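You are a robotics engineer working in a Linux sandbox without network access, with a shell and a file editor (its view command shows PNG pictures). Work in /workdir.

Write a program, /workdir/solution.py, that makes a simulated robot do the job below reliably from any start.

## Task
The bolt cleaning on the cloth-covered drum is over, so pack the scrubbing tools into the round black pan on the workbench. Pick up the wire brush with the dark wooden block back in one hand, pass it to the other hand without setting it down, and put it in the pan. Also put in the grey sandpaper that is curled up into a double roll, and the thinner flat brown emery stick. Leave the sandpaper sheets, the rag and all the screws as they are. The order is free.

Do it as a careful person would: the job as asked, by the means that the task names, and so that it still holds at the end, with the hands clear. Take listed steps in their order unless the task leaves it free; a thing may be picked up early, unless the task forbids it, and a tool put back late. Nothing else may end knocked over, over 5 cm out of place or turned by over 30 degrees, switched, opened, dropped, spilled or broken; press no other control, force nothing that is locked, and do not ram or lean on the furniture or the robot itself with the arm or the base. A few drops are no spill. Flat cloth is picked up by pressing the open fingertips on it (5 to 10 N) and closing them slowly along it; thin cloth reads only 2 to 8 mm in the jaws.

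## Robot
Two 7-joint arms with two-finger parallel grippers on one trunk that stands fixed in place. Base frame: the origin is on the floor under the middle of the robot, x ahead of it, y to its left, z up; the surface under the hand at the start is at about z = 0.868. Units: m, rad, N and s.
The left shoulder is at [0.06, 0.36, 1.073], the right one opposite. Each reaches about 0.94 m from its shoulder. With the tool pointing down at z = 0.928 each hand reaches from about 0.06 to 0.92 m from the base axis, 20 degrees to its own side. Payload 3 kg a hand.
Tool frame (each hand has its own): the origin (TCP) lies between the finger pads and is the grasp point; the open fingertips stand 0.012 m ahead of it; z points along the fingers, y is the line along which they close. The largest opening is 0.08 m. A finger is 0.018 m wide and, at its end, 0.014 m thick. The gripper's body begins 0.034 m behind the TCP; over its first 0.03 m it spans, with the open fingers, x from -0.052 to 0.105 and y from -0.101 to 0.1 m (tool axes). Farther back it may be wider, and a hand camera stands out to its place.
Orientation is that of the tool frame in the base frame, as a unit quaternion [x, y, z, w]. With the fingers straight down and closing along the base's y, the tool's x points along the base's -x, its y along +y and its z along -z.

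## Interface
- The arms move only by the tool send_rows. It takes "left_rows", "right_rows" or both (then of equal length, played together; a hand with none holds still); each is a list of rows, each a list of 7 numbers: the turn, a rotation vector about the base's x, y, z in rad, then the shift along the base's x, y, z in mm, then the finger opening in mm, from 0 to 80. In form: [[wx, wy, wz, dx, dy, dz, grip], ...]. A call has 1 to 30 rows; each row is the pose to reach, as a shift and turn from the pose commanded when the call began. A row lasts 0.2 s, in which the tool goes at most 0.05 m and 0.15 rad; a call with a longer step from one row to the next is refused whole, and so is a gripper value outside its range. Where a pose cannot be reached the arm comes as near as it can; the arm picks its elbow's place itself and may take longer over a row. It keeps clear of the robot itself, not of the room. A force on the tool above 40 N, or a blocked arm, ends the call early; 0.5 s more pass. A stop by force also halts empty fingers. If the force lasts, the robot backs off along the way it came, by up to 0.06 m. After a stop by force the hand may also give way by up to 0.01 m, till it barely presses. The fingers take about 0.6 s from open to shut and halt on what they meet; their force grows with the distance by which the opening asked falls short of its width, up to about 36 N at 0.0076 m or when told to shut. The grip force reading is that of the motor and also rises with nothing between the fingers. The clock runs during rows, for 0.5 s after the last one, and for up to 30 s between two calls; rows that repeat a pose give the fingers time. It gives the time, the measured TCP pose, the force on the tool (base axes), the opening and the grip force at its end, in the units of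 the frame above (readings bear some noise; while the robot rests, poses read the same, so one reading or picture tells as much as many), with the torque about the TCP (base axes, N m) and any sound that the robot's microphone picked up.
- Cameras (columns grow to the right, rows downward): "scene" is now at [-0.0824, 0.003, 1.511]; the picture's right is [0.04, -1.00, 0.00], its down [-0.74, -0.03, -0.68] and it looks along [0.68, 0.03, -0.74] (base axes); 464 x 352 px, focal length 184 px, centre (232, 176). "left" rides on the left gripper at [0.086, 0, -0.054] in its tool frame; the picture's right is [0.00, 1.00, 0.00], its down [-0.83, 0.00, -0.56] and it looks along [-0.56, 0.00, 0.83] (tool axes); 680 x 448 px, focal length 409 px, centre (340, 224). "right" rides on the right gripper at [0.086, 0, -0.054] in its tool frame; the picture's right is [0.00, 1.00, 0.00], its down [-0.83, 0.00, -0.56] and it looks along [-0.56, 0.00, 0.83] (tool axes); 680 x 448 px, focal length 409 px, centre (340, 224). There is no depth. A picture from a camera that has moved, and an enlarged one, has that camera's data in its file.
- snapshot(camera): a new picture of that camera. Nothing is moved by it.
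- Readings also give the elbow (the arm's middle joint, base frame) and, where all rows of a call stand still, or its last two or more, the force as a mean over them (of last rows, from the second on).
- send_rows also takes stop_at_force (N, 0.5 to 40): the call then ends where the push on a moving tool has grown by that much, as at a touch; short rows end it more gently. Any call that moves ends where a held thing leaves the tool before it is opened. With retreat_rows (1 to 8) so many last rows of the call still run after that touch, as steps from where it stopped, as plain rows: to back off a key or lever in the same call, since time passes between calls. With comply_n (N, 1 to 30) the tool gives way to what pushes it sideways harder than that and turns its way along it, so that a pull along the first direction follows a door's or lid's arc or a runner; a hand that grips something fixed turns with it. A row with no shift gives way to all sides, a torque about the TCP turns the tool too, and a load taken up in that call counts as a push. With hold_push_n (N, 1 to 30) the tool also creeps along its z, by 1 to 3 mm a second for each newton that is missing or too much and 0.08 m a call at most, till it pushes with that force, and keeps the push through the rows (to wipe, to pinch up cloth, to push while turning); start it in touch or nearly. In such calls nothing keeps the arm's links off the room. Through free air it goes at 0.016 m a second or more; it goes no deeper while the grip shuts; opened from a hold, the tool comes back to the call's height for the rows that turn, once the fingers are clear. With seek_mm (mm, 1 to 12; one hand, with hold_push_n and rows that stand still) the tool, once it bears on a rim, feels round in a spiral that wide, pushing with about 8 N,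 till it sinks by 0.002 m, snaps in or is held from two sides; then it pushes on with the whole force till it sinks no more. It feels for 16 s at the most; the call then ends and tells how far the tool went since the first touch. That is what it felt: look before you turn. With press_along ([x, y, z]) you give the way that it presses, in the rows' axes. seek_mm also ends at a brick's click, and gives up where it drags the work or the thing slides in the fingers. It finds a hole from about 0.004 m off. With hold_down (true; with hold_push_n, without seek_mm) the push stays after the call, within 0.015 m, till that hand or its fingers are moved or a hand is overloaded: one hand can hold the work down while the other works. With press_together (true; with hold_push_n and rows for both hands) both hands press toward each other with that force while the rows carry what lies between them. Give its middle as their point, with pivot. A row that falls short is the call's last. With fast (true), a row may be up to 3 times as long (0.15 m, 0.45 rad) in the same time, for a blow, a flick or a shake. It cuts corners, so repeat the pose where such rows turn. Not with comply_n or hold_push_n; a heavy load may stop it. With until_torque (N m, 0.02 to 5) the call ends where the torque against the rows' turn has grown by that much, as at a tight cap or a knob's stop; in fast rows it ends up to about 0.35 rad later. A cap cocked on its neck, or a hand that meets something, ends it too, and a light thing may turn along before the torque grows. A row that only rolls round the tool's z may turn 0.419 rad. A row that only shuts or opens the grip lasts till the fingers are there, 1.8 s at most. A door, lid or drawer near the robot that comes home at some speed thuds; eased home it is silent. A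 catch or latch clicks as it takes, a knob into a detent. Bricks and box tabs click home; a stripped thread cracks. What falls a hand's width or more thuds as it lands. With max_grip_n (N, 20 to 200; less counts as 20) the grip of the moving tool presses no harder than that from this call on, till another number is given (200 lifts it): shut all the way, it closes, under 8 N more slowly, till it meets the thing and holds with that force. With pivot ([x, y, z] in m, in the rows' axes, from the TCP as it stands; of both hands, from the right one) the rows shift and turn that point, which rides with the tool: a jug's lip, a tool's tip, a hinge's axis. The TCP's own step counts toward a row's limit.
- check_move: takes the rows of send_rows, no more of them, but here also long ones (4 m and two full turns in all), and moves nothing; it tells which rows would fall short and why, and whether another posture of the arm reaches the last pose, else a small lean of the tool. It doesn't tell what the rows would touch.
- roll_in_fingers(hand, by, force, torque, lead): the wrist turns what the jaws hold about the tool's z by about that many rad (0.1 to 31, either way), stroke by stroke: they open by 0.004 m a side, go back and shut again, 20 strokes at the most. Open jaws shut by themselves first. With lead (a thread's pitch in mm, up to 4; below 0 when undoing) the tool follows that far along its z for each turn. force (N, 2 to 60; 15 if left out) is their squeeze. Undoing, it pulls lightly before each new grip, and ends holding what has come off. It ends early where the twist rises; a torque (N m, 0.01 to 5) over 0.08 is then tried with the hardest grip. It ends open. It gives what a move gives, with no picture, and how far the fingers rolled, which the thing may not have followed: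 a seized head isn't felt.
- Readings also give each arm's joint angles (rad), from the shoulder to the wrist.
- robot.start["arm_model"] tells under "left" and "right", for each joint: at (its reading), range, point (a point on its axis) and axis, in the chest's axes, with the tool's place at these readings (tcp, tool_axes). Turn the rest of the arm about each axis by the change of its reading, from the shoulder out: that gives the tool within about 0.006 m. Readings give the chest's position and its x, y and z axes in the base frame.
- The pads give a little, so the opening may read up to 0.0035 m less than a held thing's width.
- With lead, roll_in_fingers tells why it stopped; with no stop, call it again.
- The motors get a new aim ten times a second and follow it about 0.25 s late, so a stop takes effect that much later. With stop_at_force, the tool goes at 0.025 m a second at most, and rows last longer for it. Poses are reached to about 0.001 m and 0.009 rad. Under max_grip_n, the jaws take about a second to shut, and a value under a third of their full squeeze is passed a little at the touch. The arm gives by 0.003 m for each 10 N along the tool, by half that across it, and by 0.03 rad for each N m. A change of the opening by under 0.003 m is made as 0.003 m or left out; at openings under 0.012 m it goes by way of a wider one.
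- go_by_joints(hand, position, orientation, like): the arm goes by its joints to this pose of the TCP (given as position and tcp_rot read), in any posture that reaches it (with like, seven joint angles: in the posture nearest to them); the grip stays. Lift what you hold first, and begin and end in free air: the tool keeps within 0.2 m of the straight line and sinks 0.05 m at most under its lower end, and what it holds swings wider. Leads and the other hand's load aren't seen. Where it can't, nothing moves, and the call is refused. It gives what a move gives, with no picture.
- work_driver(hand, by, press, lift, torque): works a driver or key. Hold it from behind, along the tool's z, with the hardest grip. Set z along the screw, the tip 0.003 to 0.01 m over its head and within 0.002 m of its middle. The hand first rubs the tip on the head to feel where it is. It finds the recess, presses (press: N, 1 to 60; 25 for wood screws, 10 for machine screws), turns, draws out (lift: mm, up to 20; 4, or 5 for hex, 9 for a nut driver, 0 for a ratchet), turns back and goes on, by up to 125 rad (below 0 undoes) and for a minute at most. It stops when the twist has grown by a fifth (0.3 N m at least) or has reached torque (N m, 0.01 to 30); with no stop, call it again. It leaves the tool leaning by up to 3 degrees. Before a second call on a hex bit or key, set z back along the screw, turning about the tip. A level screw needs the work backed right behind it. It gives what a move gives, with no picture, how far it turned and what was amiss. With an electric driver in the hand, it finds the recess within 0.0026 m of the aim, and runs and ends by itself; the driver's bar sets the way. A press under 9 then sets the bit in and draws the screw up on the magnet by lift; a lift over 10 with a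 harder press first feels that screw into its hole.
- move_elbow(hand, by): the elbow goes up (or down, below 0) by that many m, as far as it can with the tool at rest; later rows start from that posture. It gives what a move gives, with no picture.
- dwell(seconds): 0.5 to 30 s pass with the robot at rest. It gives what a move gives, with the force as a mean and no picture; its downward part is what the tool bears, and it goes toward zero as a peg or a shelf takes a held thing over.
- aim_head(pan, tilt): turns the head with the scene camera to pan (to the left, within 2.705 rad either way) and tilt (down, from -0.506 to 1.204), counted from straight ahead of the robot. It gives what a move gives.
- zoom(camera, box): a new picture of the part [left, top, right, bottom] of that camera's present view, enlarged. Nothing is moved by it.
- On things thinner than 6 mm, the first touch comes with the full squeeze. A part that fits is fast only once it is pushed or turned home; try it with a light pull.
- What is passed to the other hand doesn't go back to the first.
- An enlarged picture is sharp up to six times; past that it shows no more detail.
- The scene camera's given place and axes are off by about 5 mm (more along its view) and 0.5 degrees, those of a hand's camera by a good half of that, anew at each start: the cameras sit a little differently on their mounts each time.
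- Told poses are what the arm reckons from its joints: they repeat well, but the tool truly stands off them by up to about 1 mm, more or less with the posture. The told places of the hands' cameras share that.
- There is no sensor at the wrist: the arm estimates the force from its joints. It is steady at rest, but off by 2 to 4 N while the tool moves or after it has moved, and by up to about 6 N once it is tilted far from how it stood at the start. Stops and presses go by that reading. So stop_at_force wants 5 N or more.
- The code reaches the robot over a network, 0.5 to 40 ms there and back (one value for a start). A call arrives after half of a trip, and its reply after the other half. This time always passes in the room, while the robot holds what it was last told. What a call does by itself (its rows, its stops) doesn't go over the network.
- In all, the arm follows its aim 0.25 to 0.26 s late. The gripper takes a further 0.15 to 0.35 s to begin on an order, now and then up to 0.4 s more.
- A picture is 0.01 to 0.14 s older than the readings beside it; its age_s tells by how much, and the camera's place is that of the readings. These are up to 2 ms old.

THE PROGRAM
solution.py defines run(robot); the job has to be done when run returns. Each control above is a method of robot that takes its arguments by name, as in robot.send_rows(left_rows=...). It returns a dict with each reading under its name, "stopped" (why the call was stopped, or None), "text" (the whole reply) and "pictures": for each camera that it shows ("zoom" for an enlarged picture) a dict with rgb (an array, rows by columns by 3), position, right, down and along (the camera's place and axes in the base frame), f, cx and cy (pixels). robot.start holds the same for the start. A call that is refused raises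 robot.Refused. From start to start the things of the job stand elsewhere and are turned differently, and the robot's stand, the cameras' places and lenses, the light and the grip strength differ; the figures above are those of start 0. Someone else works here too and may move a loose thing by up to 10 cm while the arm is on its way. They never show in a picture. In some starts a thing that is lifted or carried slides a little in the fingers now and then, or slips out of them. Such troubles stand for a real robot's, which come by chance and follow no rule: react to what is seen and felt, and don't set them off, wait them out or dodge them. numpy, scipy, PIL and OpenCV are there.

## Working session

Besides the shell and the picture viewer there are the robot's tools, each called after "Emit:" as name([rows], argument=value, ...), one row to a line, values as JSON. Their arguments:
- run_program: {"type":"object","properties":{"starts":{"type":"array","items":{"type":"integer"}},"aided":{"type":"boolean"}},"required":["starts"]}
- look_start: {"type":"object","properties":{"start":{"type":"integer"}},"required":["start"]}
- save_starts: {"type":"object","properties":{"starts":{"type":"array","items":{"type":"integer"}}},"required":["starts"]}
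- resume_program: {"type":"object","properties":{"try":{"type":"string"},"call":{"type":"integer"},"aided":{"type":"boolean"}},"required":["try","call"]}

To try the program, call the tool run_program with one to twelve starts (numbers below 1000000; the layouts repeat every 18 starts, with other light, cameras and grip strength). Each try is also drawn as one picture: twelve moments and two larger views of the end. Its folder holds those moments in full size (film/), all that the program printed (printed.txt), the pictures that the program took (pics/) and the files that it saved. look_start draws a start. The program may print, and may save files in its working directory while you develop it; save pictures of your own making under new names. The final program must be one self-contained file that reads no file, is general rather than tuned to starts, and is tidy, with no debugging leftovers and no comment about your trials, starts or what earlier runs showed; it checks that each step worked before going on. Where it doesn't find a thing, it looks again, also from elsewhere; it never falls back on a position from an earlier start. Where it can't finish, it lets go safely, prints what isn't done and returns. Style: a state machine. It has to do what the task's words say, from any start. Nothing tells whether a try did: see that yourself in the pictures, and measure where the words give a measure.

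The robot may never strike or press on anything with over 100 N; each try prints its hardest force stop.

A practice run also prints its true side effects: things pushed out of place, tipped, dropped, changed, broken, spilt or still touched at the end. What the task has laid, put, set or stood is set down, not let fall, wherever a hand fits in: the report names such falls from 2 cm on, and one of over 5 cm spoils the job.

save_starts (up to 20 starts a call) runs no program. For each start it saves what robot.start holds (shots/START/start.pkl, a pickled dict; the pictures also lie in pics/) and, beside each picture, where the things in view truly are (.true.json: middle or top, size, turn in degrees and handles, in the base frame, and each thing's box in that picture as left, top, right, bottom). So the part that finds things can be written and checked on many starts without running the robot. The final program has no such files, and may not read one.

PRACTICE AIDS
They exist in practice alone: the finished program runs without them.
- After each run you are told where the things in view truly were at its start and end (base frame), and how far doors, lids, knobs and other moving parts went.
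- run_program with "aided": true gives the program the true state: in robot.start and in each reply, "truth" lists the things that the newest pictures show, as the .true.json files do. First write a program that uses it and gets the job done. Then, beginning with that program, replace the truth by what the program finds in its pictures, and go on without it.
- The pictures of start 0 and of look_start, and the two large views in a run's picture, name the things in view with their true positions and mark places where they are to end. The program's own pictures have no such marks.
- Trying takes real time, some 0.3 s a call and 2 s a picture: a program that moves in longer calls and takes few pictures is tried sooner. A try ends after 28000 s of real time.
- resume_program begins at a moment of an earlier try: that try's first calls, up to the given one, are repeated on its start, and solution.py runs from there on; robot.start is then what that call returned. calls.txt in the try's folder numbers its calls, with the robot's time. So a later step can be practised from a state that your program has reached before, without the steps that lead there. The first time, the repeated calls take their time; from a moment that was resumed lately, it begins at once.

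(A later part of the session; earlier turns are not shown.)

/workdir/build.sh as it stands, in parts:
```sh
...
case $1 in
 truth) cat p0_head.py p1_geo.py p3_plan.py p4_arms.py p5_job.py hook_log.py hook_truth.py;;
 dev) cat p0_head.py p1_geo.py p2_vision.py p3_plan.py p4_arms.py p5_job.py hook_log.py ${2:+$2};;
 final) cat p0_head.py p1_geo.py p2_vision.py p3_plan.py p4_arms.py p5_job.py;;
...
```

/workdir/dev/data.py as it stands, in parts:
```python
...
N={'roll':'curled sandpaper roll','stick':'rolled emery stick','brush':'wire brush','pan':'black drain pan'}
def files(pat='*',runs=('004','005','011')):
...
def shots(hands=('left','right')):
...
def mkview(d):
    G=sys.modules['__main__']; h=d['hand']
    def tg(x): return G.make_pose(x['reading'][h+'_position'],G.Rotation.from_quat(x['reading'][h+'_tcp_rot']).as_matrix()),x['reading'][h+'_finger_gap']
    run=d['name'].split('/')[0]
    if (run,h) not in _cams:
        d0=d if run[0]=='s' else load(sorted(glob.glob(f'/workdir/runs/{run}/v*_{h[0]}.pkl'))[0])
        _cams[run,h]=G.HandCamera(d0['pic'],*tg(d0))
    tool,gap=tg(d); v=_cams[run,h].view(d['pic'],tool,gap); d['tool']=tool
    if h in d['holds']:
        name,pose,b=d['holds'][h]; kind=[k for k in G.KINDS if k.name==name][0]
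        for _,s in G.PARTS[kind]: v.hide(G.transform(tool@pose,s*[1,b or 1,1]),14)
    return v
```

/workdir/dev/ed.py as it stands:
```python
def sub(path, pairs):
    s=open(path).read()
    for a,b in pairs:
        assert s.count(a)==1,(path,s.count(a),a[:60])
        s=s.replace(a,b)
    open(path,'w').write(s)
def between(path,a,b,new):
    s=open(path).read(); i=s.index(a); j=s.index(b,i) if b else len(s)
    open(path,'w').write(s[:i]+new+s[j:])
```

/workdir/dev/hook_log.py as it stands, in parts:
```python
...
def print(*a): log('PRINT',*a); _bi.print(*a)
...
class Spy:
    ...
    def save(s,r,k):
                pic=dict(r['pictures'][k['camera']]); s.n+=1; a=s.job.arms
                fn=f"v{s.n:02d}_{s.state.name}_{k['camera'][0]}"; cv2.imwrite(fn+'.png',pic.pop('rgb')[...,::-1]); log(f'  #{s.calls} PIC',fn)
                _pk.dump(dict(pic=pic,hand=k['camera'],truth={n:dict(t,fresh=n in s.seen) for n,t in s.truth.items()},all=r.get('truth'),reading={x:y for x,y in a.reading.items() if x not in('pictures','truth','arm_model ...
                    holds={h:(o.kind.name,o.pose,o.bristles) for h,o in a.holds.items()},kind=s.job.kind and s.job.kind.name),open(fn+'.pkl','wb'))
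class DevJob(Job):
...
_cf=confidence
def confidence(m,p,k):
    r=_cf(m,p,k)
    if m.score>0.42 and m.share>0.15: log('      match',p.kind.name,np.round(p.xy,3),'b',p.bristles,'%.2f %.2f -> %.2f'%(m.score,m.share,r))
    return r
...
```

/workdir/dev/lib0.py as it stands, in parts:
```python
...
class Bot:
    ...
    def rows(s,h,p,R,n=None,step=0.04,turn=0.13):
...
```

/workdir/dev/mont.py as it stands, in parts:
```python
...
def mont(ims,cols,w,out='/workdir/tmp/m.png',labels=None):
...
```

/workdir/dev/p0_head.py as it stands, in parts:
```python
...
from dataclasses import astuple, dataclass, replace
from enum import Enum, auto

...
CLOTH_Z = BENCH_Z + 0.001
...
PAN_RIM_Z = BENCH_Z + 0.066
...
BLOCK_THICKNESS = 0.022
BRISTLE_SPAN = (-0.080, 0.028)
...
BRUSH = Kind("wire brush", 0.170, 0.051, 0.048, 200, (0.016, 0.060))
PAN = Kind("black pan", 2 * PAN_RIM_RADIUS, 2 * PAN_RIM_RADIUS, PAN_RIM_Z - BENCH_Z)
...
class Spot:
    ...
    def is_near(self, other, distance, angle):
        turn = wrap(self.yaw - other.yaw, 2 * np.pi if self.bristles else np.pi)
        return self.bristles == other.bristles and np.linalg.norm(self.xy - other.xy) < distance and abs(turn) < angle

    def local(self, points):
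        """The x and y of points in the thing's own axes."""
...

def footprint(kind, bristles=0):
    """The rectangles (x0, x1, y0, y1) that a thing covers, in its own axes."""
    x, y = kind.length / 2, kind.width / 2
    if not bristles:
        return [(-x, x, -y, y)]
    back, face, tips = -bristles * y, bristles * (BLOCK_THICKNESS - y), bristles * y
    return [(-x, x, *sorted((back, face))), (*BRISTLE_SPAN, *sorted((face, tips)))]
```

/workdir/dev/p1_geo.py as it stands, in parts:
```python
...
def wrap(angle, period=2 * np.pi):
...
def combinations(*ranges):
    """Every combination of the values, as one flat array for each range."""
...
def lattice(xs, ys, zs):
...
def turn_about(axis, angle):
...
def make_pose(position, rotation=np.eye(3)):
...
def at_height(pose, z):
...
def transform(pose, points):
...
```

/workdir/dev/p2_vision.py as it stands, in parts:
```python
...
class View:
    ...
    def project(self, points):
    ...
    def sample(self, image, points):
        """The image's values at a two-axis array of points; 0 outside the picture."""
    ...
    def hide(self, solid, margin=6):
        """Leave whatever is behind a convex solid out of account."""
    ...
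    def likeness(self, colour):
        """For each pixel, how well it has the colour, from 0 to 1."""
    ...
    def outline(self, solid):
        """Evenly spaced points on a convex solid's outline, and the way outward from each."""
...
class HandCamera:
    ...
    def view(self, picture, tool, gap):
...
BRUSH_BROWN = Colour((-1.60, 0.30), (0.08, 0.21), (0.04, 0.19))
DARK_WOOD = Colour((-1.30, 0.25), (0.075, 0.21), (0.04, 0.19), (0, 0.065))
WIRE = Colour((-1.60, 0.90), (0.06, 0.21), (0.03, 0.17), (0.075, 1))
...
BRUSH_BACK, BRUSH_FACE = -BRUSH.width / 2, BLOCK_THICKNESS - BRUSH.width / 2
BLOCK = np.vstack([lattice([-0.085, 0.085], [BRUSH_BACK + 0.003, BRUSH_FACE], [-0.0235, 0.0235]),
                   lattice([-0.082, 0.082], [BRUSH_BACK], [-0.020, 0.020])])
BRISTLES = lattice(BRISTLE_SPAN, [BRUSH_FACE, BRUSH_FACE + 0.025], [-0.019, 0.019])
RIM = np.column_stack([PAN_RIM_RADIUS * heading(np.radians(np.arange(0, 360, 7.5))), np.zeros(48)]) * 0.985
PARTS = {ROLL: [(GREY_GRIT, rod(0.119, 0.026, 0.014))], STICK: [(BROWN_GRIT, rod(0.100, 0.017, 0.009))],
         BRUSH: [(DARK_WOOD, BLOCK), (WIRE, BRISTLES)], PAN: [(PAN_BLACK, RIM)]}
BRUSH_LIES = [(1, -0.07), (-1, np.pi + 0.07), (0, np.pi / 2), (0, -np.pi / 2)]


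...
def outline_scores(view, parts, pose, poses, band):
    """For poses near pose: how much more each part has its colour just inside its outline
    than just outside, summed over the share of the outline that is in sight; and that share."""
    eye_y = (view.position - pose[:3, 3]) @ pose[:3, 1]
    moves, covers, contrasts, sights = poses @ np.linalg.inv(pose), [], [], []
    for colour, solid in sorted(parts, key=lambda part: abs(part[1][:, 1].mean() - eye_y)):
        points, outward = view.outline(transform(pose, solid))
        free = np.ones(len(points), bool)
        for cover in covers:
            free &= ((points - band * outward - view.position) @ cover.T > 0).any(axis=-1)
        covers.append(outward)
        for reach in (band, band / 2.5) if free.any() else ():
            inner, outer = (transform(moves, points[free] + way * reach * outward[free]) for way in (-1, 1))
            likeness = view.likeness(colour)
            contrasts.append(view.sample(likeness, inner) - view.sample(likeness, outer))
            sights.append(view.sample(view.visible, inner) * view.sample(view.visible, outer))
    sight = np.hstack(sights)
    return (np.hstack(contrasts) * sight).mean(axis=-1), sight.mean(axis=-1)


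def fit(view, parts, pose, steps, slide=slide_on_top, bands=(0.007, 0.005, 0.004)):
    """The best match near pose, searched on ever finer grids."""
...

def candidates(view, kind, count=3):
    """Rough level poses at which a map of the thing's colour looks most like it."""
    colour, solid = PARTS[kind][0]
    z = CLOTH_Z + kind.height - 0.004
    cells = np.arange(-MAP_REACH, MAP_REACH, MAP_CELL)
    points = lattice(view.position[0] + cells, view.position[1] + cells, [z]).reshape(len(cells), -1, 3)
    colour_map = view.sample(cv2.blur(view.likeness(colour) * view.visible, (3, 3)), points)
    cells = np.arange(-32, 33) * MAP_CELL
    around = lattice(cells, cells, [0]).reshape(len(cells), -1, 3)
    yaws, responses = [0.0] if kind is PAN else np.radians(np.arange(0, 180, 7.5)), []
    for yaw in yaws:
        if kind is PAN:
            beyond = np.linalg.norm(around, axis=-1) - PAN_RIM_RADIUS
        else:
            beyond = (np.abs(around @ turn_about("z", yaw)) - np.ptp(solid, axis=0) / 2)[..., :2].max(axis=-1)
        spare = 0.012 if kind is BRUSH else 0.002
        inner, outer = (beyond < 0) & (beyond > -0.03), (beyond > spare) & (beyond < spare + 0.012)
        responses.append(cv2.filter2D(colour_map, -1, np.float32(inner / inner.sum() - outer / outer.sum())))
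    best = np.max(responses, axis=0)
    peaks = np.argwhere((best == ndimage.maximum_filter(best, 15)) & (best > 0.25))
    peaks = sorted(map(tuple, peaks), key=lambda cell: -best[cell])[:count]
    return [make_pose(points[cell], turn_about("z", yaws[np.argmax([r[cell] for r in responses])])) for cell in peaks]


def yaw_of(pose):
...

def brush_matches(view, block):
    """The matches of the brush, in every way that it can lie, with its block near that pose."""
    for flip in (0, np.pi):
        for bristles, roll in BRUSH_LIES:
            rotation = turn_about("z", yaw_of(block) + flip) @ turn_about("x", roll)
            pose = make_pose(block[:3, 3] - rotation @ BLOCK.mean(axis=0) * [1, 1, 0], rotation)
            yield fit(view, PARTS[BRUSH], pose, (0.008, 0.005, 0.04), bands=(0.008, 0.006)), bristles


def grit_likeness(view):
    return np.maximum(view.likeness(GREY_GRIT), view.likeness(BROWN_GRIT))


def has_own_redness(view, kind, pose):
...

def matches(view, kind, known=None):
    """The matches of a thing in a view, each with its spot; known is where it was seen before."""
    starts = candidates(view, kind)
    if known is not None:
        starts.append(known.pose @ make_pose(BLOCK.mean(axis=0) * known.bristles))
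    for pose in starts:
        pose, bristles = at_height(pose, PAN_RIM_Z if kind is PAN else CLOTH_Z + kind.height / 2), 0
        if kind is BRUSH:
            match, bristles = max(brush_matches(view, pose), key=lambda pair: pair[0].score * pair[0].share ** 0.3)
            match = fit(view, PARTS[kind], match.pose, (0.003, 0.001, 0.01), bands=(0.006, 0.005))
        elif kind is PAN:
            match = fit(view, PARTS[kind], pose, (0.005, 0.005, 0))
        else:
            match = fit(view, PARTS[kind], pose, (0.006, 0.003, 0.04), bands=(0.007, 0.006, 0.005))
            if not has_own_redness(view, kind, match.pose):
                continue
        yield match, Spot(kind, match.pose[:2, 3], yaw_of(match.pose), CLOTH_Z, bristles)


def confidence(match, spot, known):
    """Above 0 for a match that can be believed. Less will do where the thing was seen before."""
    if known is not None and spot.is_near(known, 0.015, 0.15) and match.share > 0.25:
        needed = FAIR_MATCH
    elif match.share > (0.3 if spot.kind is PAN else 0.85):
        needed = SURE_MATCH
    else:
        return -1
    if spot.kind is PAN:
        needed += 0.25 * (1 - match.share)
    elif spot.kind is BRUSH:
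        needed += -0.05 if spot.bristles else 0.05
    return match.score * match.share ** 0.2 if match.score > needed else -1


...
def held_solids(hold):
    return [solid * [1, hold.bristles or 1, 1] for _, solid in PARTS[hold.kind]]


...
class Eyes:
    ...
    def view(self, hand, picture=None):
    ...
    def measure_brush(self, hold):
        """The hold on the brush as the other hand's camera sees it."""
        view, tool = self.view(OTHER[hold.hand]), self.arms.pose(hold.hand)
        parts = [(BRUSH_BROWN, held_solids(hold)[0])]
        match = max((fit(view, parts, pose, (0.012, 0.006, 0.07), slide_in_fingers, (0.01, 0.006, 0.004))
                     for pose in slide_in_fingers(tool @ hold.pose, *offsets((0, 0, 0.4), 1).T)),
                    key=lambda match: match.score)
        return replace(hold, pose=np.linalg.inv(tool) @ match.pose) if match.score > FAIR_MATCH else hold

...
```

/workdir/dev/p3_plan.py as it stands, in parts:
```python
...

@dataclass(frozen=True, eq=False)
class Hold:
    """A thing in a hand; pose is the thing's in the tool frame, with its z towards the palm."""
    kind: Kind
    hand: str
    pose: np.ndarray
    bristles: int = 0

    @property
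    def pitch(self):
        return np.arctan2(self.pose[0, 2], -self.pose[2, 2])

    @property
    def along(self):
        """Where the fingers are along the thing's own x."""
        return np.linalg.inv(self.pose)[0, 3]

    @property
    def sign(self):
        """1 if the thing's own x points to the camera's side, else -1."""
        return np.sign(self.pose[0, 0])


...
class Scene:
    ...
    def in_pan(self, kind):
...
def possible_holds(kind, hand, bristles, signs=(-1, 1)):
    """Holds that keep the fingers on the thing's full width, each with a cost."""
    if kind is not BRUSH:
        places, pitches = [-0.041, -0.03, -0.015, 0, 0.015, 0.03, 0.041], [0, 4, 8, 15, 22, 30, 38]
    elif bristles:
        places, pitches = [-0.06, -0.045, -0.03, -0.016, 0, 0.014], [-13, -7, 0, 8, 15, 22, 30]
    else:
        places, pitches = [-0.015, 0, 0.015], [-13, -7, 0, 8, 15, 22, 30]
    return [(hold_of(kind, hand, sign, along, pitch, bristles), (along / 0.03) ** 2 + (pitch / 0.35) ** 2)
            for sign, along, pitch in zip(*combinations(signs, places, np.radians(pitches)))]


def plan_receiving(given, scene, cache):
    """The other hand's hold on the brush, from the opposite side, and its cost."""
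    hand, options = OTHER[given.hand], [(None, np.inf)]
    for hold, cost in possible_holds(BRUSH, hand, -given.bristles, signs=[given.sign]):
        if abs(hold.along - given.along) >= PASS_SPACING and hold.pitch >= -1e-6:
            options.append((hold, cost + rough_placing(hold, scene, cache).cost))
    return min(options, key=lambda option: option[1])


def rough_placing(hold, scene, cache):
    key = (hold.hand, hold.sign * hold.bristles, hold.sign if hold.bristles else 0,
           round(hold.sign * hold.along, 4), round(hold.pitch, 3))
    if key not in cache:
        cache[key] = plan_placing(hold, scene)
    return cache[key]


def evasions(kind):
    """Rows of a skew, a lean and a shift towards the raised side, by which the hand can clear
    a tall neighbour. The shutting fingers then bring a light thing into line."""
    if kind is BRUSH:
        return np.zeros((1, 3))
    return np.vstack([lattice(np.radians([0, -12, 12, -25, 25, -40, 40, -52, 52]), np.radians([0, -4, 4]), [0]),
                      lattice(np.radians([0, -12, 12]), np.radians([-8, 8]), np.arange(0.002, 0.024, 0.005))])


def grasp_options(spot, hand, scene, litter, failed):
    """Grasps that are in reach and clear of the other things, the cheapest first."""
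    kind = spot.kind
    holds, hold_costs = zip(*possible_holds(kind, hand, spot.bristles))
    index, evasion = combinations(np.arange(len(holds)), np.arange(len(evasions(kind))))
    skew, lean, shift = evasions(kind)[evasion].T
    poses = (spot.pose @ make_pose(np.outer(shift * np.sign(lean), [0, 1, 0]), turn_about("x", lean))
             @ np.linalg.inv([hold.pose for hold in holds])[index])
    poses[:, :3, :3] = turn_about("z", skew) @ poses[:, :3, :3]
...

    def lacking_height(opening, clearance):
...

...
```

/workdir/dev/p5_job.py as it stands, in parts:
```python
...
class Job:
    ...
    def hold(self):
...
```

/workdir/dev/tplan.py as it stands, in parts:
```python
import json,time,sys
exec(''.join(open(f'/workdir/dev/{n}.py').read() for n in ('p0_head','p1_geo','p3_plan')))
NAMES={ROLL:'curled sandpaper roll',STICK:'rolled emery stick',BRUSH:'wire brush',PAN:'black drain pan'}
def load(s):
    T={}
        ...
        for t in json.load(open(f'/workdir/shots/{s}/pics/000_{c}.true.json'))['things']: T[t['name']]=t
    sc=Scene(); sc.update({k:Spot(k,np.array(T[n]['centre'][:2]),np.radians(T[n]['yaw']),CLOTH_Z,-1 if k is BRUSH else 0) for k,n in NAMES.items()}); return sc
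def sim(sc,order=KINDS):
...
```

View /workdir/tmp/m.png

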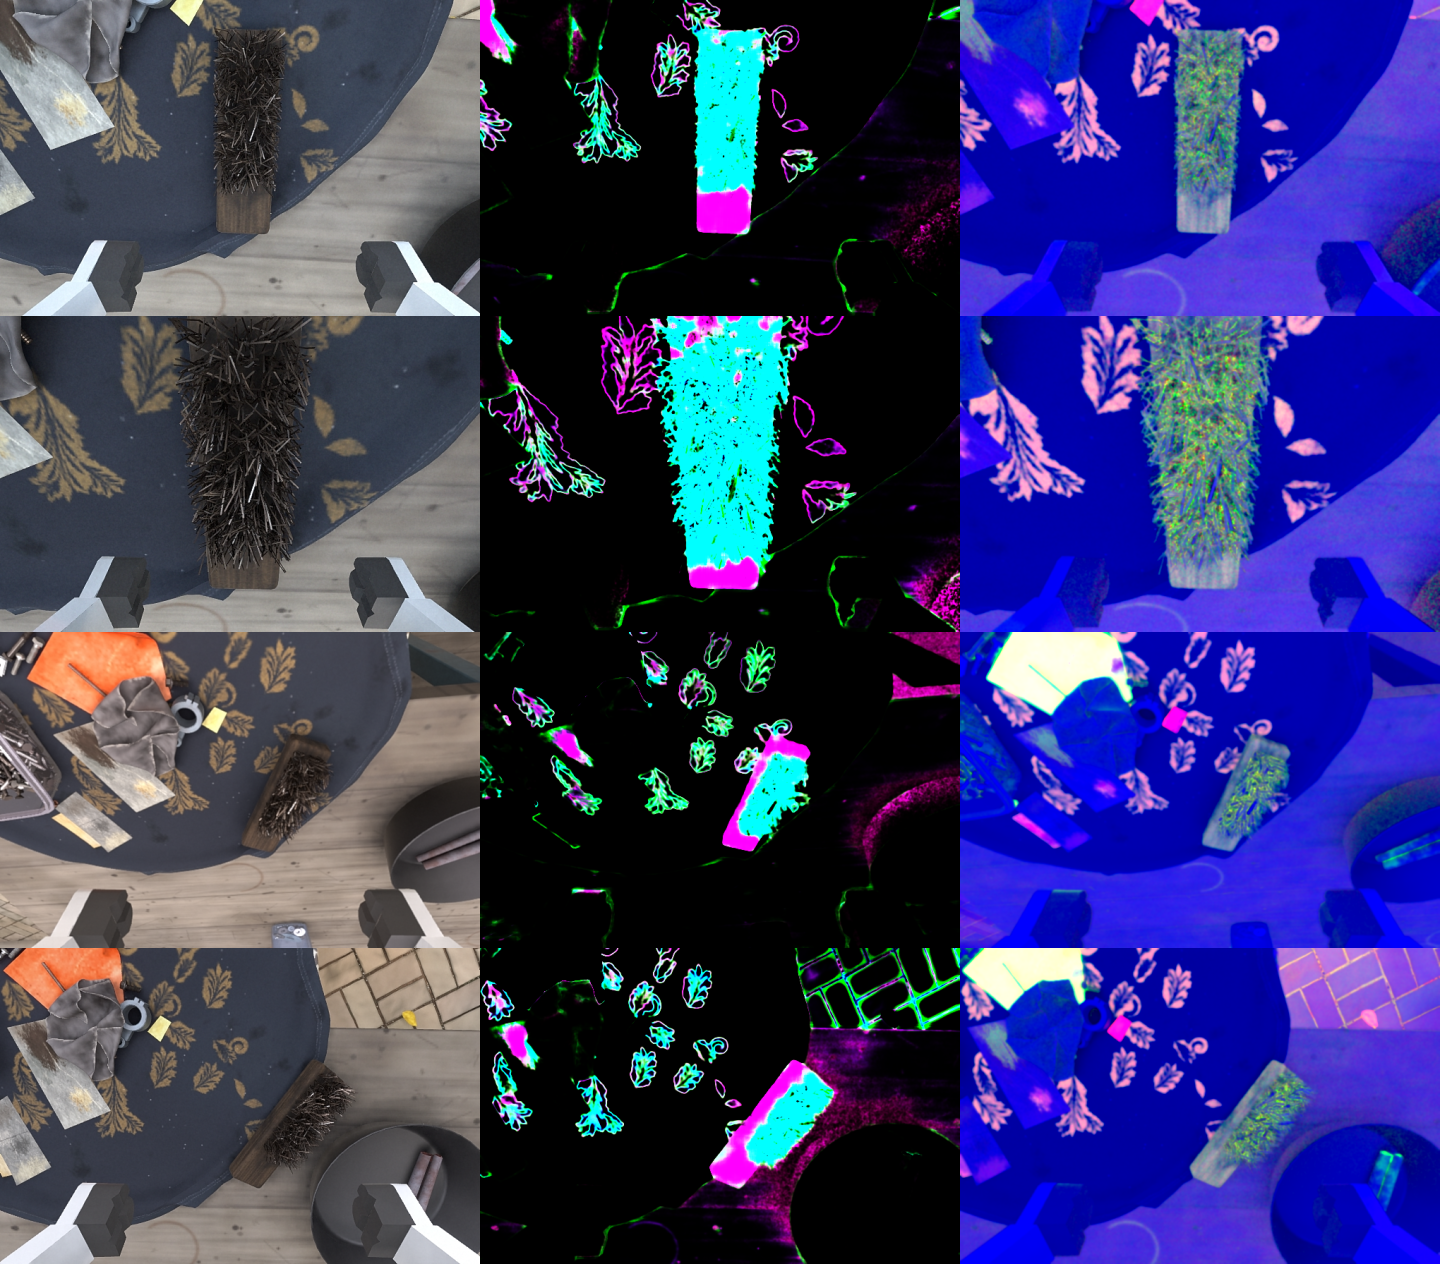

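```bash
cd /workdir && mkdir -p tmp/v024 && cp dev/p*.py dev/hook_log.py tmp/v024/ && cat > tmp/e1.py <<'E'
import sys; sys.path.insert(0,'/workdir/dev')
from ed import *
D='/workdir/dev/'
sub(D+'p0_head.py',[
('from enum import Enum, auto','from enum import Enum, IntEnum, auto'),
('''@dataclass(frozen=True, eq=False)
class Spot:
    """A thing at rest. A brush on its side has its bare end towards its own +x and its
    bristles towards y * bristles; bristles is 0 for any other lie and any other thing."""
''','''class Bristles(IntEnum):
    """Where the brush's bristles point, seen along it towards its bare end, which is its own +x."""
    NONE, LEFT, RIGHT, UP, DOWN = 0, 1, -1, 2, -2

    @property
    def side(self):
        return int(self) if abs(self) == 1 else 0

    @property
    def roll(self):
        return np.arctan2(int(self / 2), self.side)


@dataclass(frozen=True, eq=False)
class Spot:
    """A thing at rest on something of height base."""
'''),
('    bristles: int = 0\n','    bristles: Bristles = Bristles.NONE\n'),
('2 * np.pi if self.bristles else np.pi','2 * np.pi if self.bristles.side else np.pi'),
('def footprint(kind, bristles=0):','def footprint(kind, bristles):'),
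('''    if not bristles:
        return [(-x, x, -y, y)]
    back, face, tips = -bristles * y, bristles * (BLOCK_THICKNESS - y), bristles * y
''','''    if not bristles.side:
        return [(-x, x, -y, y)]
    back, face, tips = bristles.side * np.array([-y, BLOCK_THICKNESS - y, y])
'''),
])
sub(D+'p3_plan.py',[
('    bristles: int = 0\n','    bristles: Bristles\n'),
('    elif bristles:\n','    elif bristles.side:\n'),
('possible_holds(BRUSH, hand, -given.bristles,','possible_holds(BRUSH, hand, Bristles(-given.bristles),'),
('hold.sign * hold.bristles, hold.sign if hold.bristles else 0,','hold.bristles.side, hold.sign * hold.bristles.side,'),
])
sub(D+'p2_vision.py',[
('BRUSH_LIES = [(1, -0.07), (-1, np.pi + 0.07), (0, np.pi / 2), (0, -np.pi / 2)]\n',
 'UPTURNED_BRUSH = [(BRUSH_BROWN, BLOCK), (WIRE, BRISTLES * [1, 1, 1.15])]\nBRUSH_SAG = 0.07\n'),
('''    eye_y = (view.position - pose[:3, 3]) @ pose[:3, 1]
''','''    eye = (view.position - pose[:3, 3]) @ pose[:3, :3]
'''),
('key=lambda part: abs(part[1][:, 1].mean() - eye_y))','key=lambda part: np.linalg.norm((part[1].mean(axis=0) - eye)[1:]))'),
('''def candidates(view, kind, count=3):
    """Rough level poses at which a map of the thing's colour looks most like it."""
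    colour, solid = PARTS[kind][0]
''','''def candidates(view, kind, colour, solid, count=3):
    """Rough level poses at which a map of the colour looks most like that solid part of a thing."""
'''),
('return [solid * [1, hold.bristles or 1, 1] for _, solid in PARTS[hold.kind]]',
 'return [solid @ turn_about("x", hold.bristles.roll).T for _, solid in PARTS[hold.kind]]'),
('needed += -0.05 if spot.bristles else 0.05','needed += -0.05 if spot.bristles.side else 0.05'),
('''        parts = [(BRUSH_BROWN, held_solids(hold)[0])]
''','''        block, bristles = held_solids(hold)
        parts = [(BRUSH_BROWN, block)] if hold.bristles.side else [(DARK_WOOD, block), (WIRE, bristles)]
'''),
])
between(D+'p2_vision.py','def brush_matches','def grit_likeness','''def brush_parts(bristles):
    return UPTURNED_BRUSH if bristles is Bristles.UP else PARTS[BRUSH]


def match_brush(view, rough, lies):
    """The best match of the brush, among those ways to lie, with its top part near a rough pose."""
    options = []
    for bristles in lies:
        top = BLOCK.mean(axis=0) * (-0.3 if bristles is Bristles.UP else 1)
        for flip in (0, np.pi):
            rotation = (turn_about("z", yaw_of(rough) + flip)
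                        @ turn_about("x", bristles.roll - BRUSH_SAG * bristles.side))
            pose = at_height(make_pose(rough[:3, 3] - rotation @ top, rotation), CLOTH_Z + BRUSH.height / 2)
            options.append((fit(view, brush_parts(bristles), pose, (0.008, 0.005, 0.04), bands=(0.008, 0.006)),
                            bristles))
    match, bristles = max(options, key=lambda option: option[0].score * option[0].share ** 0.3)
    return fit(view, brush_parts(bristles), match.pose, (0.003, 0.001, 0.01), bands=(0.006, 0.005)), bristles


''')
between(D+'p2_vision.py','def matches(','def confidence','''def matches(view, kind, known=None):
    """The matches of a thing in a view, each with its spot; known is where it was seen before."""
    starts = candidates(view, kind, *PARTS[kind][0])
    if known is not None:
        starts.append(known.pose @ make_pose(BLOCK.mean(axis=0) * known.bristles.side))
    if kind is PAN:
        found = [(fit(view, PARTS[PAN], at_height(pose, PAN_RIM_Z), (0.005, 0.005, 0)), Bristles.NONE)
                 for pose in starts]
    elif kind is BRUSH:
        found = [match_brush(view, pose, list(Bristles)[1:]) for pose in starts]
        found += [match_brush(view, pose, [Bristles.UP])
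                  for pose in candidates(view, BRUSH, BRUSH_BROWN, BLOCK[:, [0, 2, 1]], count=2)]
    else:
        found = [fit(view, PARTS[kind], at_height(pose, CLOTH_Z + kind.height / 2), (0.006, 0.003, 0.04),
                     bands=(0.007, 0.006, 0.005)) for pose in starts]
        found = [(match, Bristles.NONE) for match in found if has_own_redness(view, kind, match.pose)]
    return [(match, Spot(kind, match.pose[:2, 3], yaw_of(match.pose), CLOTH_Z, bristles)) for match, bristles in found]


''')
sub(D+'data.py',[("for _,s in G.PARTS[kind]: v.hide(G.transform(tool@pose,s*[1,b or 1,1]),14)","for _,s in G.PARTS[kind]: v.hide(G.transform(tool@pose,s@G.turn_about('x',G.Bristles(b).roll).T),14)")])
sub(D+'hook_log.py',[("o.pose,o.bristles)","o.pose,int(o.bristles))")])
sub(D+'tplan.py',[("-1 if k is BRUSH else 0","Bristles(-1 if k is BRUSH else 0)")])
E
python3 tmp/e1.py && cat > dev/tbrush.py <<'E'
import sys; sys.path.insert(0,'/workdir/dev')
from data import *; import itertools,time,multiprocessing as mp
parts('p0_head','p1_geo','p2_vision'); cv2.setNumThreads(1)
def one(d):
    if isinstance(d,str): d=load(d)
    t=d['truth'].get(N['brush'])
    if t is None or any(h[0]==BRUSH.name for h in d['holds'].values()) or 'PASS' in d['name'] or 'GRASP' in d['name']: return None
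    v=mkview(d); tp=make_pose(t['centre'],turn_about('z',np.radians(t['yaw'])))
    vis=v.sample(v.visible,v.outline(transform(tp,BLOCK))[0][None]).mean()*t['fresh']
    lie='side' if 45<t['tilt']<135 else 'down' if t['tilt']<=45 else 'up'
    ms=sorted([(confidence(m,s,None),m.score,m.share,*(tp[:2,:2].T@(s.xy-tp[:2,3])*1000),np.degrees(wrap(s.yaw-np.radians(t['yaw']),np.pi)),int(s.bristles)) for m,s in matches(v,BRUSH)],reverse=True)
    return dict(name=d['name'],lie=lie,vis=vis,ms=ms,dist=np.linalg.norm(v.position-tp[:3,3]))
if __name__=='__main__':
    runs=sys.argv[1:]
    with mp.Pool(2) as p: R=[r for r in p.imap(one,itertools.chain(files(runs=runs),shots() if 's' in runs else []),4) if r]
    np.set_printoptions(precision=2,suppress=True,linewidth=200); pickle.dump(R,open('/workdir/tmp/tb.pkl','wb'))
    L={1:'side',-1:'side',2:'up',-2:'down'}
    for lie in('side','up','down'):
        tp=[];bad=[];miss=[];mg=[]
        for r in R:
            if r['lie']!=lie: continue
            ok=lambda m:abs(m[3])<25 and abs(m[4])<15 and abs(m[5])<12 and L[m[6]]==lie
            m=r['ms'][0] if r['ms'] else [-1]
            if m[0]>0:
                (tp if ok(m) else bad).append((r['name'],np.array(m)))
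                if ok(m): mg.append(m[0]-max([x[0] for x in r['ms'] if not ok(x)]+[0]))
            elif r['vis']>0.93 and r['dist']<0.58: miss.append((r['name'],np.array(m)))
        if not tp: continue
        A=np.array([t[1] for t in tp]); print('==',lie,len(tp),'score',np.percentile(A[:,1],[0,10,50]),'margin',np.percentile(mg,[0,10,50]),'err',A[:,3:6].mean(0),A[:,3:6].std(0),abs(A[:,3:6]).max(0))
        for b in bad[:10]: print(' BAD',*b)
        print(' miss',len(miss))
        for b in miss[:8]: print(' miss',*b)
E
time python3 dev/tbrush.py 025 023 s
```

```text
== side 120 score [0.54 0.6  0.68] margin [0.54 0.6  0.68] err [ 1.12  0.2  -0.13] [2.7  1.55 0.77] [6.67 4.33 2.42]
 miss 3
 miss s10/v00_START_r [-1.    0.49  1.   -1.57 -0.31 -0.24 -1.  ]
 miss s209/v00_START_r [-1.    0.53  1.   -5.15 -2.05 -1.2  -2.  ]
 miss s219/v00_START_r [-1.    0.5   1.    1.81  3.08 -1.94 -1.  ]
== up 68 score [0.62 0.68 0.75] margin [0.62 0.68 0.75] err [8.6  0.48 0.63] [3.76 2.37 0.92] [20.07  8.29  3.03]
 miss 9
 miss 025_start325/v22_CHOOSE_r [-1.    0.62  1.    2.01  4.48  0.62  2.  ]
 miss 025_start325/v30_CHOOSE_r [-1.    0.61  1.    6.49  3.4   1.54  2.  ]
 miss 025_start325/v38_CHOOSE_r [-1.    0.62  1.    5.64  4.98  0.74  2.  ]
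 miss 025_start325/v46_CHOOSE_r [-1.    0.6   1.    6.12  3.99  1.23  2.  ]
 miss 025_start327/v52_CHOOSE_l [-1.    0.54  1.    4.54 -5.66 -1.57  2.  ]
 miss 025_start327/v63_CHOOSE_l [-1.    0.52  1.    5.29 -6.21 -1.53  2.  ]
 miss 025_start328/v17_CHOOSE_r [-1.    0.54  1.    2.1   3.2  -5.06  2.  ]
 miss 025_start328/v21_CHOOSE_l [-1.    0.54  1.    2.46  2.54 -3.55  2.  ]
== down 3 score [0.84 0.86 0.95] margin [0.81 0.84 0.95] err [0.56 0.14 0.14] [2.2  0.76 0.26] [3.67 1.14 0.36]
 miss 0
real	2m4.185s
user	4m1.665s
sys	0m2.351s
```

```bash
cd /workdir && cat > dev/optb.py <<'E'
import sys; sys.path.insert(0,'/workdir/dev')
from data import *; import itertools
parts('p0_head','p1_geo','p2_vision')
R=pickle.load(open('/workdir/tmp/tb.pkl','rb')); rng=np.random.default_rng(0); S=[]
for lie,n in(('up',22),('side',22)):
    rs=[r for r in R if r['lie']==lie and r['vis']>0.9 and r['name'][0]!='s' and r['dist']<0.55]
    for i in rng.permutation(len(rs))[:n]:
        d=load('/workdir/runs/'+rs[i]['name']+'.pkl'); v=mkview(d); m,s=max(matches(v,BRUSH),key=lambda p:p[0].score*p[0].share)
        if (s.bristles==2)==(lie=='up') and s.bristles!=-2:
            v.tones=None; S.append((lie,v,m.pose))
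def model(p):
    x0,x1,w,X0,X1,W,H0,H1=p/1000
    return np.vstack([lattice([x0,x1],[BRUSH_FACE],[-w,w]),lattice([X0],[BRUSH_FACE+H0],[-W,W]),lattice([X1],[BRUSH_FACE+H1],[-W,W])])
def score(p):
    B=model(p); o={'up':[],'side':[]}
    for lie,v,pose in S: o[lie].append(fit(v,[(BRUSH_BROWN if lie=='up' else DARK_WOOD,BLOCK),(WIRE,B)],pose,(0.003,0.001,0.01),bands=(0.005,)).score)
    return np.array([np.mean(o['up']),np.mean(o['side'])])
p=np.array([-80,28,19,-80,28,19,25,25.]); b=score(p); print(len(S),b)
for step in(6,6,3,3):
    for i in range(8):
        for sg in(1,-1):
            q=p.copy(); q[i]+=sg*step*(0.5 if i in(2,5,6,7) else 1); s=score(q)
            if s.sum()>b.sum(): p,b=q,s; break
    print(p,b,flush=True)
E
time python3 dev/optb.py
```

```text
44 [0.6209134 0.7541425]
[-80.  28.  22. -80.  28.  22.  25.  25.] [0.72636366 0.7367537 ]
[-80.  28.  19. -80.  28.  22.  25.  25.] [0.7271076  0.74739873]
[-80.   28.   20.5 -80.   31.   22.   23.5  23.5] [0.7359001 0.74251  ]
[-80.   25.   19.  -80.   31.   22.   25.   23.5] [0.73419076 0.748198  ]
real	0m50.111s
user	0m50.019s
sys	0m0.360s
```

```bash
cd /workdir && cat > tmp/e2.py <<'E'
import sys; sys.path.insert(0,'/workdir/dev')
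from ed import *
D='/workdir/dev/'
sub(D+'p2_vision.py',[
('BRISTLES = lattice(BRISTLE_SPAN, [BRUSH_FACE, BRUSH_FACE + 0.025], [-0.019, 0.019])\n',
 'TUFT = np.vstack([lattice(BRISTLE_SPAN, [BRUSH_FACE], [-0.019, 0.019]),\n                  lattice(BRISTLE_SPAN, [BRUSH_FACE + 0.025], [-0.022, 0.022])])\n'),
('(WIRE, BRISTLES)]','(WIRE, TUFT)]'),('(WIRE, BRISTLES * [1, 1, 1.15])','(WIRE, TUFT)'),
('needed += -0.05 if spot.bristles.side else 0.05','needed += 0.05 if spot.bristles is Bristles.DOWN else -0.05'),
])
E
python3 tmp/e2.py; time python3 dev/tbrush.py 025 023 s; python3 - <<'E'
import pickle,numpy as np
np.set_printoptions(precision=2,suppress=True,linewidth=200)
R=pickle.load(open('/workdir/tmp/tb.pkl','rb'))
for b in((1,-1),(2,),(-2,)):
    F=sorted([(m[1],r['name'],m) for r in R for m in r['ms'] if m[6] in b and m[2]>0.8 and np.hypot(m[3],m[4])>60],reverse=True)
    for f in F[:3]: print(f[1],np.array(f[2]))
E
```

```text
== side 119 score [0.53 0.58 0.67] margin [0.52 0.58 0.67] err [ 0.73  0.23 -0.22] [3.12 1.53 0.78] [10.52  4.69  2.95]
 BAD 025_start327/v14_APPROACH_r [  0.7    0.71   0.89 -45.05  -0.4    0.85   1.  ]
 miss 3
 miss s10/v00_START_r [-1.    0.49  1.   -5.42 -0.24 -0.24 -1.  ]
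 miss s209/v00_START_r [-1.    0.51  1.    1.91 -2.2  -1.32 -2.  ]
 miss s219/v00_START_r [-1.    0.48  1.    1.8   2.72 -1.73 -1.  ]
== up 84 score [0.53 0.57 0.7 ] margin [0.02 0.57 0.7 ] err [8.17 0.68 0.23] [4.04 2.21 1.57] [20.2   7.64  4.57]
 BAD 025_start327/v70_CHOOSE_r [  0.59   0.59   1.   -39.38   0.06   1.54   2.  ]
 miss 0
== down 3 score [0.84 0.86 0.95] margin [0.81 0.84 0.95] err [0.56 0.14 0.14] [2.2  0.76 0.26] [3.67 1.14 0.36]
 miss 0
s233/v00_START_l [  -1.      0.42    1.   -166.66  340.17   85.02    1.  ]
s8/v00_START_l [  -1.      0.36    1.   -152.7   383.11   85.3    -1.  ]
s224/v00_START_l [  -1.      0.35    1.   -151.59  355.22   84.8    -1.  ]
s224/v00_START_l [  -1.      0.32    1.   -230.56  356.99   -3.64    2.  ]
s233/v00_START_l [  -1.      0.29    1.   -252.78  432.34   -0.03    2.  ]
s239/v00_START_r [  -1.      0.28    0.86 -111.4  -128.43  -10.08    2.  ]
s233/v00_START_l [  -1.      0.58    1.   -268.92  431.54    0.72   -2.  ]
s3/v00_START_r [  -1.      0.54    0.81 -278.47  253.94   -3.07   -2.  ]
s201/v00_START_r [  -1.      0.49    0.87 -218.11  239.63   -5.17   -2.  ]
real	2m4.829s
user	4m3.510s
sys	0m1.995s
```

```bash
cd /workdir && cat > dev/showb.py <<'E'
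import sys; sys.path.insert(0,'/workdir/dev')
from data import *; from mont import mont
parts('p0_head','p1_geo','p2_vision')
ims=[];labs=[]
for f in sys.argv[1:]:
    d=[x for x in shots() if x['name'].startswith(f)][0] if f[0]=='s' else load(glob.glob('/workdir/runs/'+f+'*.pkl')[0])
    v=mkview(d); im=d['pic']['rgb'][...,::-1].copy(); ev=np.uint8(200*np.dstack([v.likeness(BRUSH_BROWN),v.likeness(WIRE),v.likeness(DARK_WOOD)]))
    ms=sorted(matches(v,BRUSH),key=lambda p:-p[0].score*p[0].share**.2)
    for (m,s),c in zip(ms[:2],((0,255,0),(0,0,255))):
        for _,sol in brush_parts(s.bristles):
            for p in v.project(v.outline(transform(m.pose,sol))[0]):
                for x in(im,ev): cv2.circle(x,tuple(int(round(a)) for a in p),1,c,-1)
    ims+=[im,ev]; labs+=[f,' '.join('%.2f/%.2f/%d'%(m.score,m.share,s.bristles) for m,s in ms)]; print(labs[-2:])
mont(ims,4,480,labels=labs)
E
python3 dev/showb.py 025_start327/v14 025_start327/v70 s10/v00_START_r s219/v00_START_r
```

```text
['025_start327/v14', '0.71/0.89/1 0.31/1.00/2']
['025_start327/v70', '0.59/1.00/2 0.58/0.53/-2 0.43/0.83/-2 0.31/0.59/2 0.25/0.95/-1']
['s10/v00_START_r', '0.49/1.00/-1 0.32/1.00/-1 0.23/1.00/2 0.22/1.00/2 0.19/0.59/-2']
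['s219/v00_START_r', '0.48/1.00/-1 0.26/1.00/2 0.25/1.00/2 0.22/1.00/2 0.22/1.00/2']
```

View /workdir/tmp/m.png

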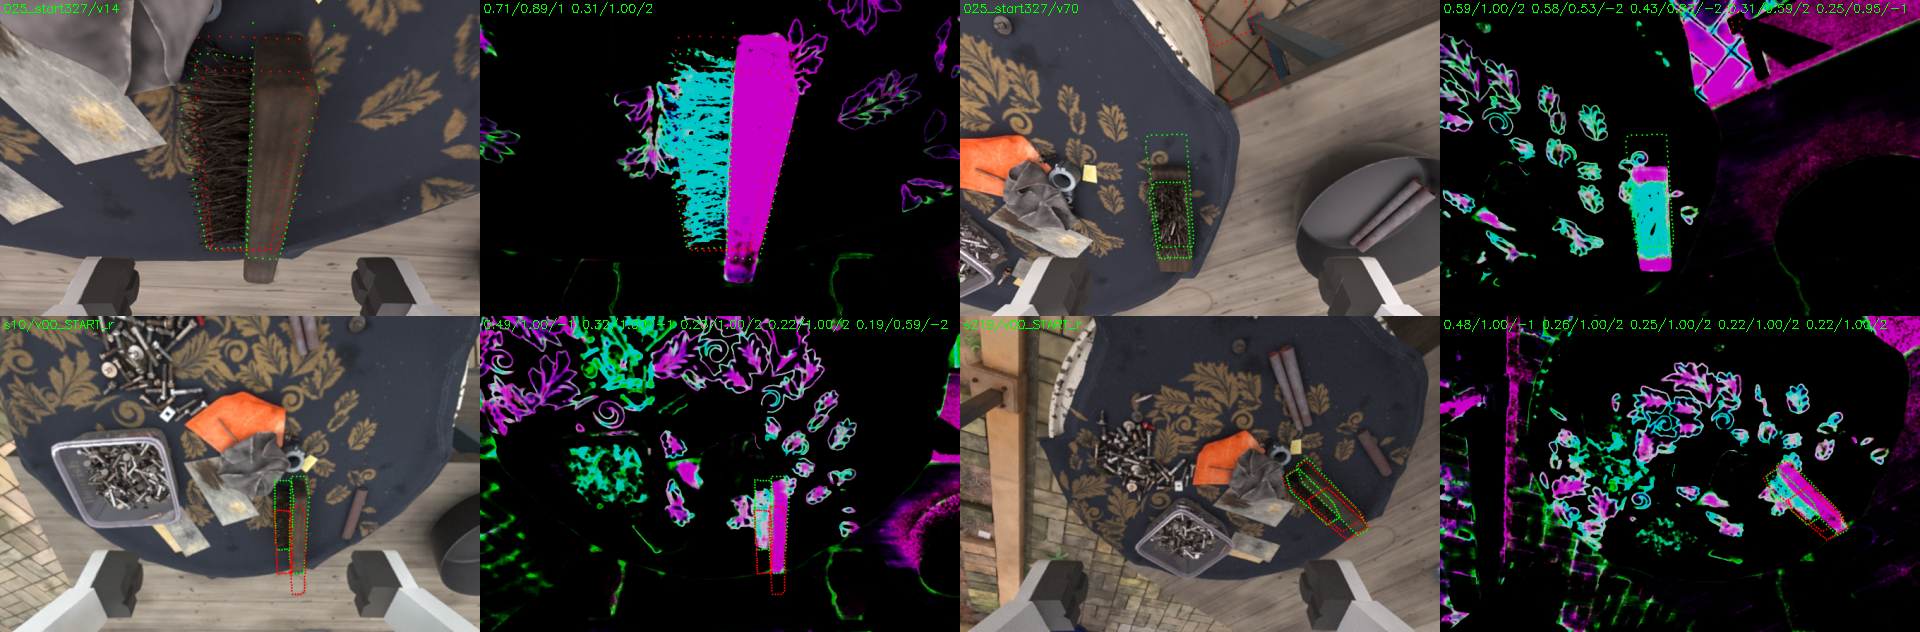

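```bash
cd /workdir && cat > tmp/e3.py <<'E'
import sys; sys.path.insert(0,'/workdir/dev')
from ed import *
D='/workdir/dev/'
sub(D+'p2_vision.py',[
('TUFT = np.vstack([lattice(BRISTLE_SPAN, [BRUSH_FACE], [-0.019, 0.019]),\n                  lattice(BRISTLE_SPAN, [BRUSH_FACE + 0.025], [-0.022, 0.022])])\n',
'TUFT = lattice(BRISTLE_SPAN, [BRUSH_FACE, BRUSH_FACE + 0.025], [-0.019, 0.019])\n'),
('[(BRUSH_BROWN, BLOCK), (WIRE, TUFT)]','[(BRUSH_BROWN, BLOCK), (WIRE, TUFT * [1, 1, 1.15])]'),
])
between(D+'p2_vision.py','def match_brush','def grit_likeness','''def match_brush(view, rough, lies):
    """The best match of the brush, among those ways to lie, with its block near a rough pose."""
    def best(options, steps, bands):
        found = [(fit(view, brush_parts(bristles), pose, steps, bands=bands), bristles) for pose, bristles in options]
        return max(found, key=lambda pair: pair[0].score * pair[0].share ** 0.3)

    def lying(bristles, yaw):
        rotation = turn_about("z", yaw) @ turn_about("x", bristles.roll - BRUSH_SAG * bristles.side)
        pose = make_pose(rough[:3, 3] - rotation @ BLOCK.mean(axis=0), rotation)
        return at_height(pose, CLOTH_Z + BRUSH.height / 2), bristles

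    match, bristles = best([lying(lie, yaw_of(rough) + flip) for lie in lies for flip in (0, np.pi)],
                           (0.008, 0.005, 0.04), (0.008, 0.006))
    end_for_end = match.pose @ make_pose([sum(BRISTLE_SPAN), 0, 0], turn_about("y", np.pi))
    return best([(match.pose, bristles), (end_for_end, Bristles(-bristles.side or bristles))],
                (0.004, 0.001, 0.01), (0.006, 0.005))


''')
E
python3 tmp/e3.py; time python3 dev/tbrush.py 025 023 s
```

```text
== side 120 score [0.54 0.6  0.68] margin [0.54 0.6  0.68] err [ 1.21  0.2  -0.15] [2.63 1.54 0.78] [7.29 4.33 2.58]
 miss 3
 miss s10/v00_START_r [-1.    0.49  1.   -4.91 -0.35 -0.24 -1.  ]
 miss s209/v00_START_r [-1.    0.53  1.   -5.51 -2.05 -1.2  -2.  ]
 miss s219/v00_START_r [-1.    0.5   1.    1.81  3.08 -1.94 -1.  ]
== up 81 score [0.52 0.61 0.72] margin [0.52 0.61 0.72] err [8.57 0.75 0.35] [4.08 2.51 1.52] [19.84  8.29  5.59]
 miss 2
 miss 025_start327/v63_CHOOSE_l [-1.    0.52  1.    5.66 -5.86 -1.53  2.  ]
 miss 025_start328/v22_CHOOSE_r [-1.    0.52  0.93  1.69  4.68 -5.59  2.  ]
== down 3 score [0.84 0.86 0.95] margin [0.81 0.84 0.95] err [0.68 0.14 0.14] [2.11 0.76 0.26] [3.67 1.14 0.36]
 miss 0
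real	2m22.828s
user	4m38.294s
sys	0m2.281s
```

```bash
cd /workdir && cat > tmp/t.py <<'E'
import sys; sys.path.insert(0,'/workdir/dev')
from data import *
parts('p0_head','p1_geo','p2_vision'); np.set_printoptions(precision=2,suppress=True)
R=pickle.load(open('/workdir/tmp/tb.pkl','rb')); S=[]
for r in [r for r in R if r['lie']=='up' and r['vis']>0.8 and r['dist']<0.55][::2]:
    d=load('/workdir/runs/'+r['name']+'.pkl'); v=mkview(d); t=d['truth'][N['brush']]; [v.likeness(c) for c in(WIRE,BRUSH_BROWN)]; v.tones=None; S.append((v,t))
for dz in(0,.004,.008,.012):
  for tilt in(0,.07,-.07):
    o=[]
    for v,t in S:
        p=make_pose([*t['centre'][:2],CLOTH_Z+.024+dz],turn_about('z',np.radians(t['yaw']))@turn_about('y',tilt)@turn_about('x',np.pi/2))
        m=fit(v,UPTURNED_BRUSH,p,(.005,.002,.02),bands=(.007,.006,.005)); o.append([m.score,(m.pose[:3,3]-p[:3,3])@p[:3,0]*1000])
    print(dz,tilt,np.mean(o,0),np.std(o,0))
E
python3 tmp/t.py
```

```text
0 0 [0.71 8.43] [0.1 4. ]
0 0.07 [0.66 7.61] [0.1  3.71]
0 -0.07 [0.7 5.9] [0.09 3.06]
0.004 0 [0.73 6.26] [0.09 2.81]
0.004 0.07 [0.69 6.64] [0.1  3.19]
0.004 -0.07 [0.71 4.32] [0.09 2.17]
0.008 0 [0.74 3.53] [0.09 1.68]
0.008 0.07 [0.7  4.27] [0.09 1.64]
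0.008 -0.07 [0.7  2.53] [0.09 2.17]
0.012 0 [0.72 1.89] [0.1  1.69]
0.012 0.07 [0.7  2.12] [0.1  1.54]
0.012 -0.07 [0.67 0.32] [0.09 3.67]
```

```bash
cd /workdir && cat > tmp/e4.py <<'E'
import sys; sys.path.insert(0,'/workdir/dev')
from ed import *
D='/workdir/dev/'
sub(D+'p2_vision.py',[
('BRUSH_SAG = 0.07\n','BRUSH_SAG, UPTURNED_RISE = 0.07, 0.008\n'),
('return at_height(pose, CLOTH_Z + BRUSH.height / 2), bristles','return at_height(pose, CLOTH_Z + BRUSH.height / 2 + UPTURNED_RISE * (bristles is Bristles.UP)), bristles'),
])
sub(D+'p0_head.py',[
('''        return self.bristles == other.bristles and np.linalg.norm(self.xy - other.xy) < distance and abs(turn) < angle
''','''        apart = np.linalg.norm(self.local(other.xy) / [1.5, 1])
        return self.bristles is other.bristles and apart < distance and abs(turn) < angle
''')])
E
python3 tmp/e4.py; (time python3 dev/tmc.py ri 60 > tmp/ri.txt &  python3 dev/tmc.py si 60 > tmp/si.txt; wait); cat tmp/ri.txt tmp/si.txt
```

```text
1 [0.84 0.11] [0.03 0.02] yaw 131 (7,40) push o2 (7,32) 1.4s
1 [0.84 0.11] [0.01 0.02] yaw 110 (13,11) 0.3s
17 [0.8  0.01] [-0.04 -0.01] yaw 94 (4,41) 0.7s
1 [0.84 0.11] [-0.01  0.02] yaw 28 (0,21) push o80 (0,13) 0.6s
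12 [0.88 0.06] [-0.   -0.02] yaw 160 (6,18) 0.2s
9 [0.82 0.03] [-0.02  0.01] yaw 168 (18,7) push o80 (18,15) 0.6s
ri ok 0.9 pushes [48 12] median cost 12.520928281832159
1 [0.84 0.11] [-0.02  0.01] yaw 58 (2,22) push o80 (2,14) 0.6s
16 [0.81 0.06] [ 0.01 -0.02] yaw 70 (17,20) 0.3s
9 [0.82 0.03] [-0.03 -0.01] yaw 147 (18,26) push o80 (18,12) 0.7s
9 [0.82 0.03] [0.01 0.01] yaw 173 (9,15) 0.3s
12 [0.88 0.06] [0.   0.04] yaw 17 (13,39) 0.7s
1 [0.84 0.11] [-0.02  0.04] yaw 41 (8,48) push o80 (8,16) 1.1s
16 [0.81 0.06] [-0.04  0.01] yaw 71 (2,37) 0.8s
17 [0.8  0.01] [-0.01 -0.04] yaw 135 (16,37) push o80 (16,17) 1.1s
6 [0.82 0.11] [-0.03 -0.02] yaw 104 (11,35) push o80 (11,27) 1.1s
9 [0.82 0.03] [ 0.01 -0.02] yaw 112 (18,2) push o2 (18,16) 0.7s
17 [0.8  0.01] [ 0.06 -0.01] yaw 73 (9,56) 0.9s
12 [0.88 0.06] [-0.05 -0.01] yaw 112 (11,53) 0.9s
si ok 0.8 pushes [39 21] median cost 10.683882337499007
real	1m22.712s
user	1m16.598s
sys	0m4.705s
```

```bash
cd /workdir && cat > tmp/e5.py <<'E'
import sys; sys.path.insert(0,'/workdir/dev')
from ed import *
D='/workdir/dev/'
between(D+'p3_plan.py','def evasions','def grasp_options','''def evasions(kind, in_pan):
    """Rows of a skew, a lean and a shift towards the raised side, by which the hand can clear
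    a tall neighbour. The shutting fingers then bring a light thing into line."""
    if kind is BRUSH:
        return np.zeros((1, 3))
    if in_pan:
        return lattice(np.radians([0, -15, 15, -30, 30, -42, 42]), np.radians([-6, 6, -9, 9]),
                       np.arange(0, 0.026, 0.005))
    return np.vstack([lattice(np.radians([0, -12, 12, -25, 25, -40, 40, -52, 52]), np.radians([0, -4, 4]), [0]),
                      lattice(np.radians([0, -12, 12]), np.radians([-8, 8]), np.arange(0.002, 0.024, 0.005))])


''')
sub(D+'p3_plan.py',[
('''    index, evasion = combinations(np.arange(len(holds)), np.arange(len(evasions(kind))))
    skew, lean, shift = evasions(kind)[evasion].T
''','''    rows = evasions(kind, scene.in_pan(kind))
    index, row = combinations(np.arange(len(holds)), np.arange(len(rows)))
    skew, lean, shift = rows[row].T
''')])
E
python3 tmp/e5.py; (time python3 dev/tmc.py ri 60 > tmp/ri.txt &  python3 dev/tmc.py si 60 > tmp/si.txt; wait); cat tmp/ri.txt tmp/si.txt
```

```text
12 [0.88 0.06] [-0.   -0.02] yaw 160 (6,18) 0.7s
ri ok 0.9833333333333333 pushes [59  1] median cost 13.879987563897807
12 [0.88 0.06] [0.   0.04] yaw 17 (13,39) 1.1s
17 [0.8  0.01] [ 0.06 -0.01] yaw 73 (9,56) 1.5s
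12 [0.88 0.06] [-0.05 -0.01] yaw 112 (11,53) 1.4s
si ok 0.95 pushes [54  6] median cost 12.561405712426318
real	1m42.405s
user	1m34.967s
sys	0m6.111s
```

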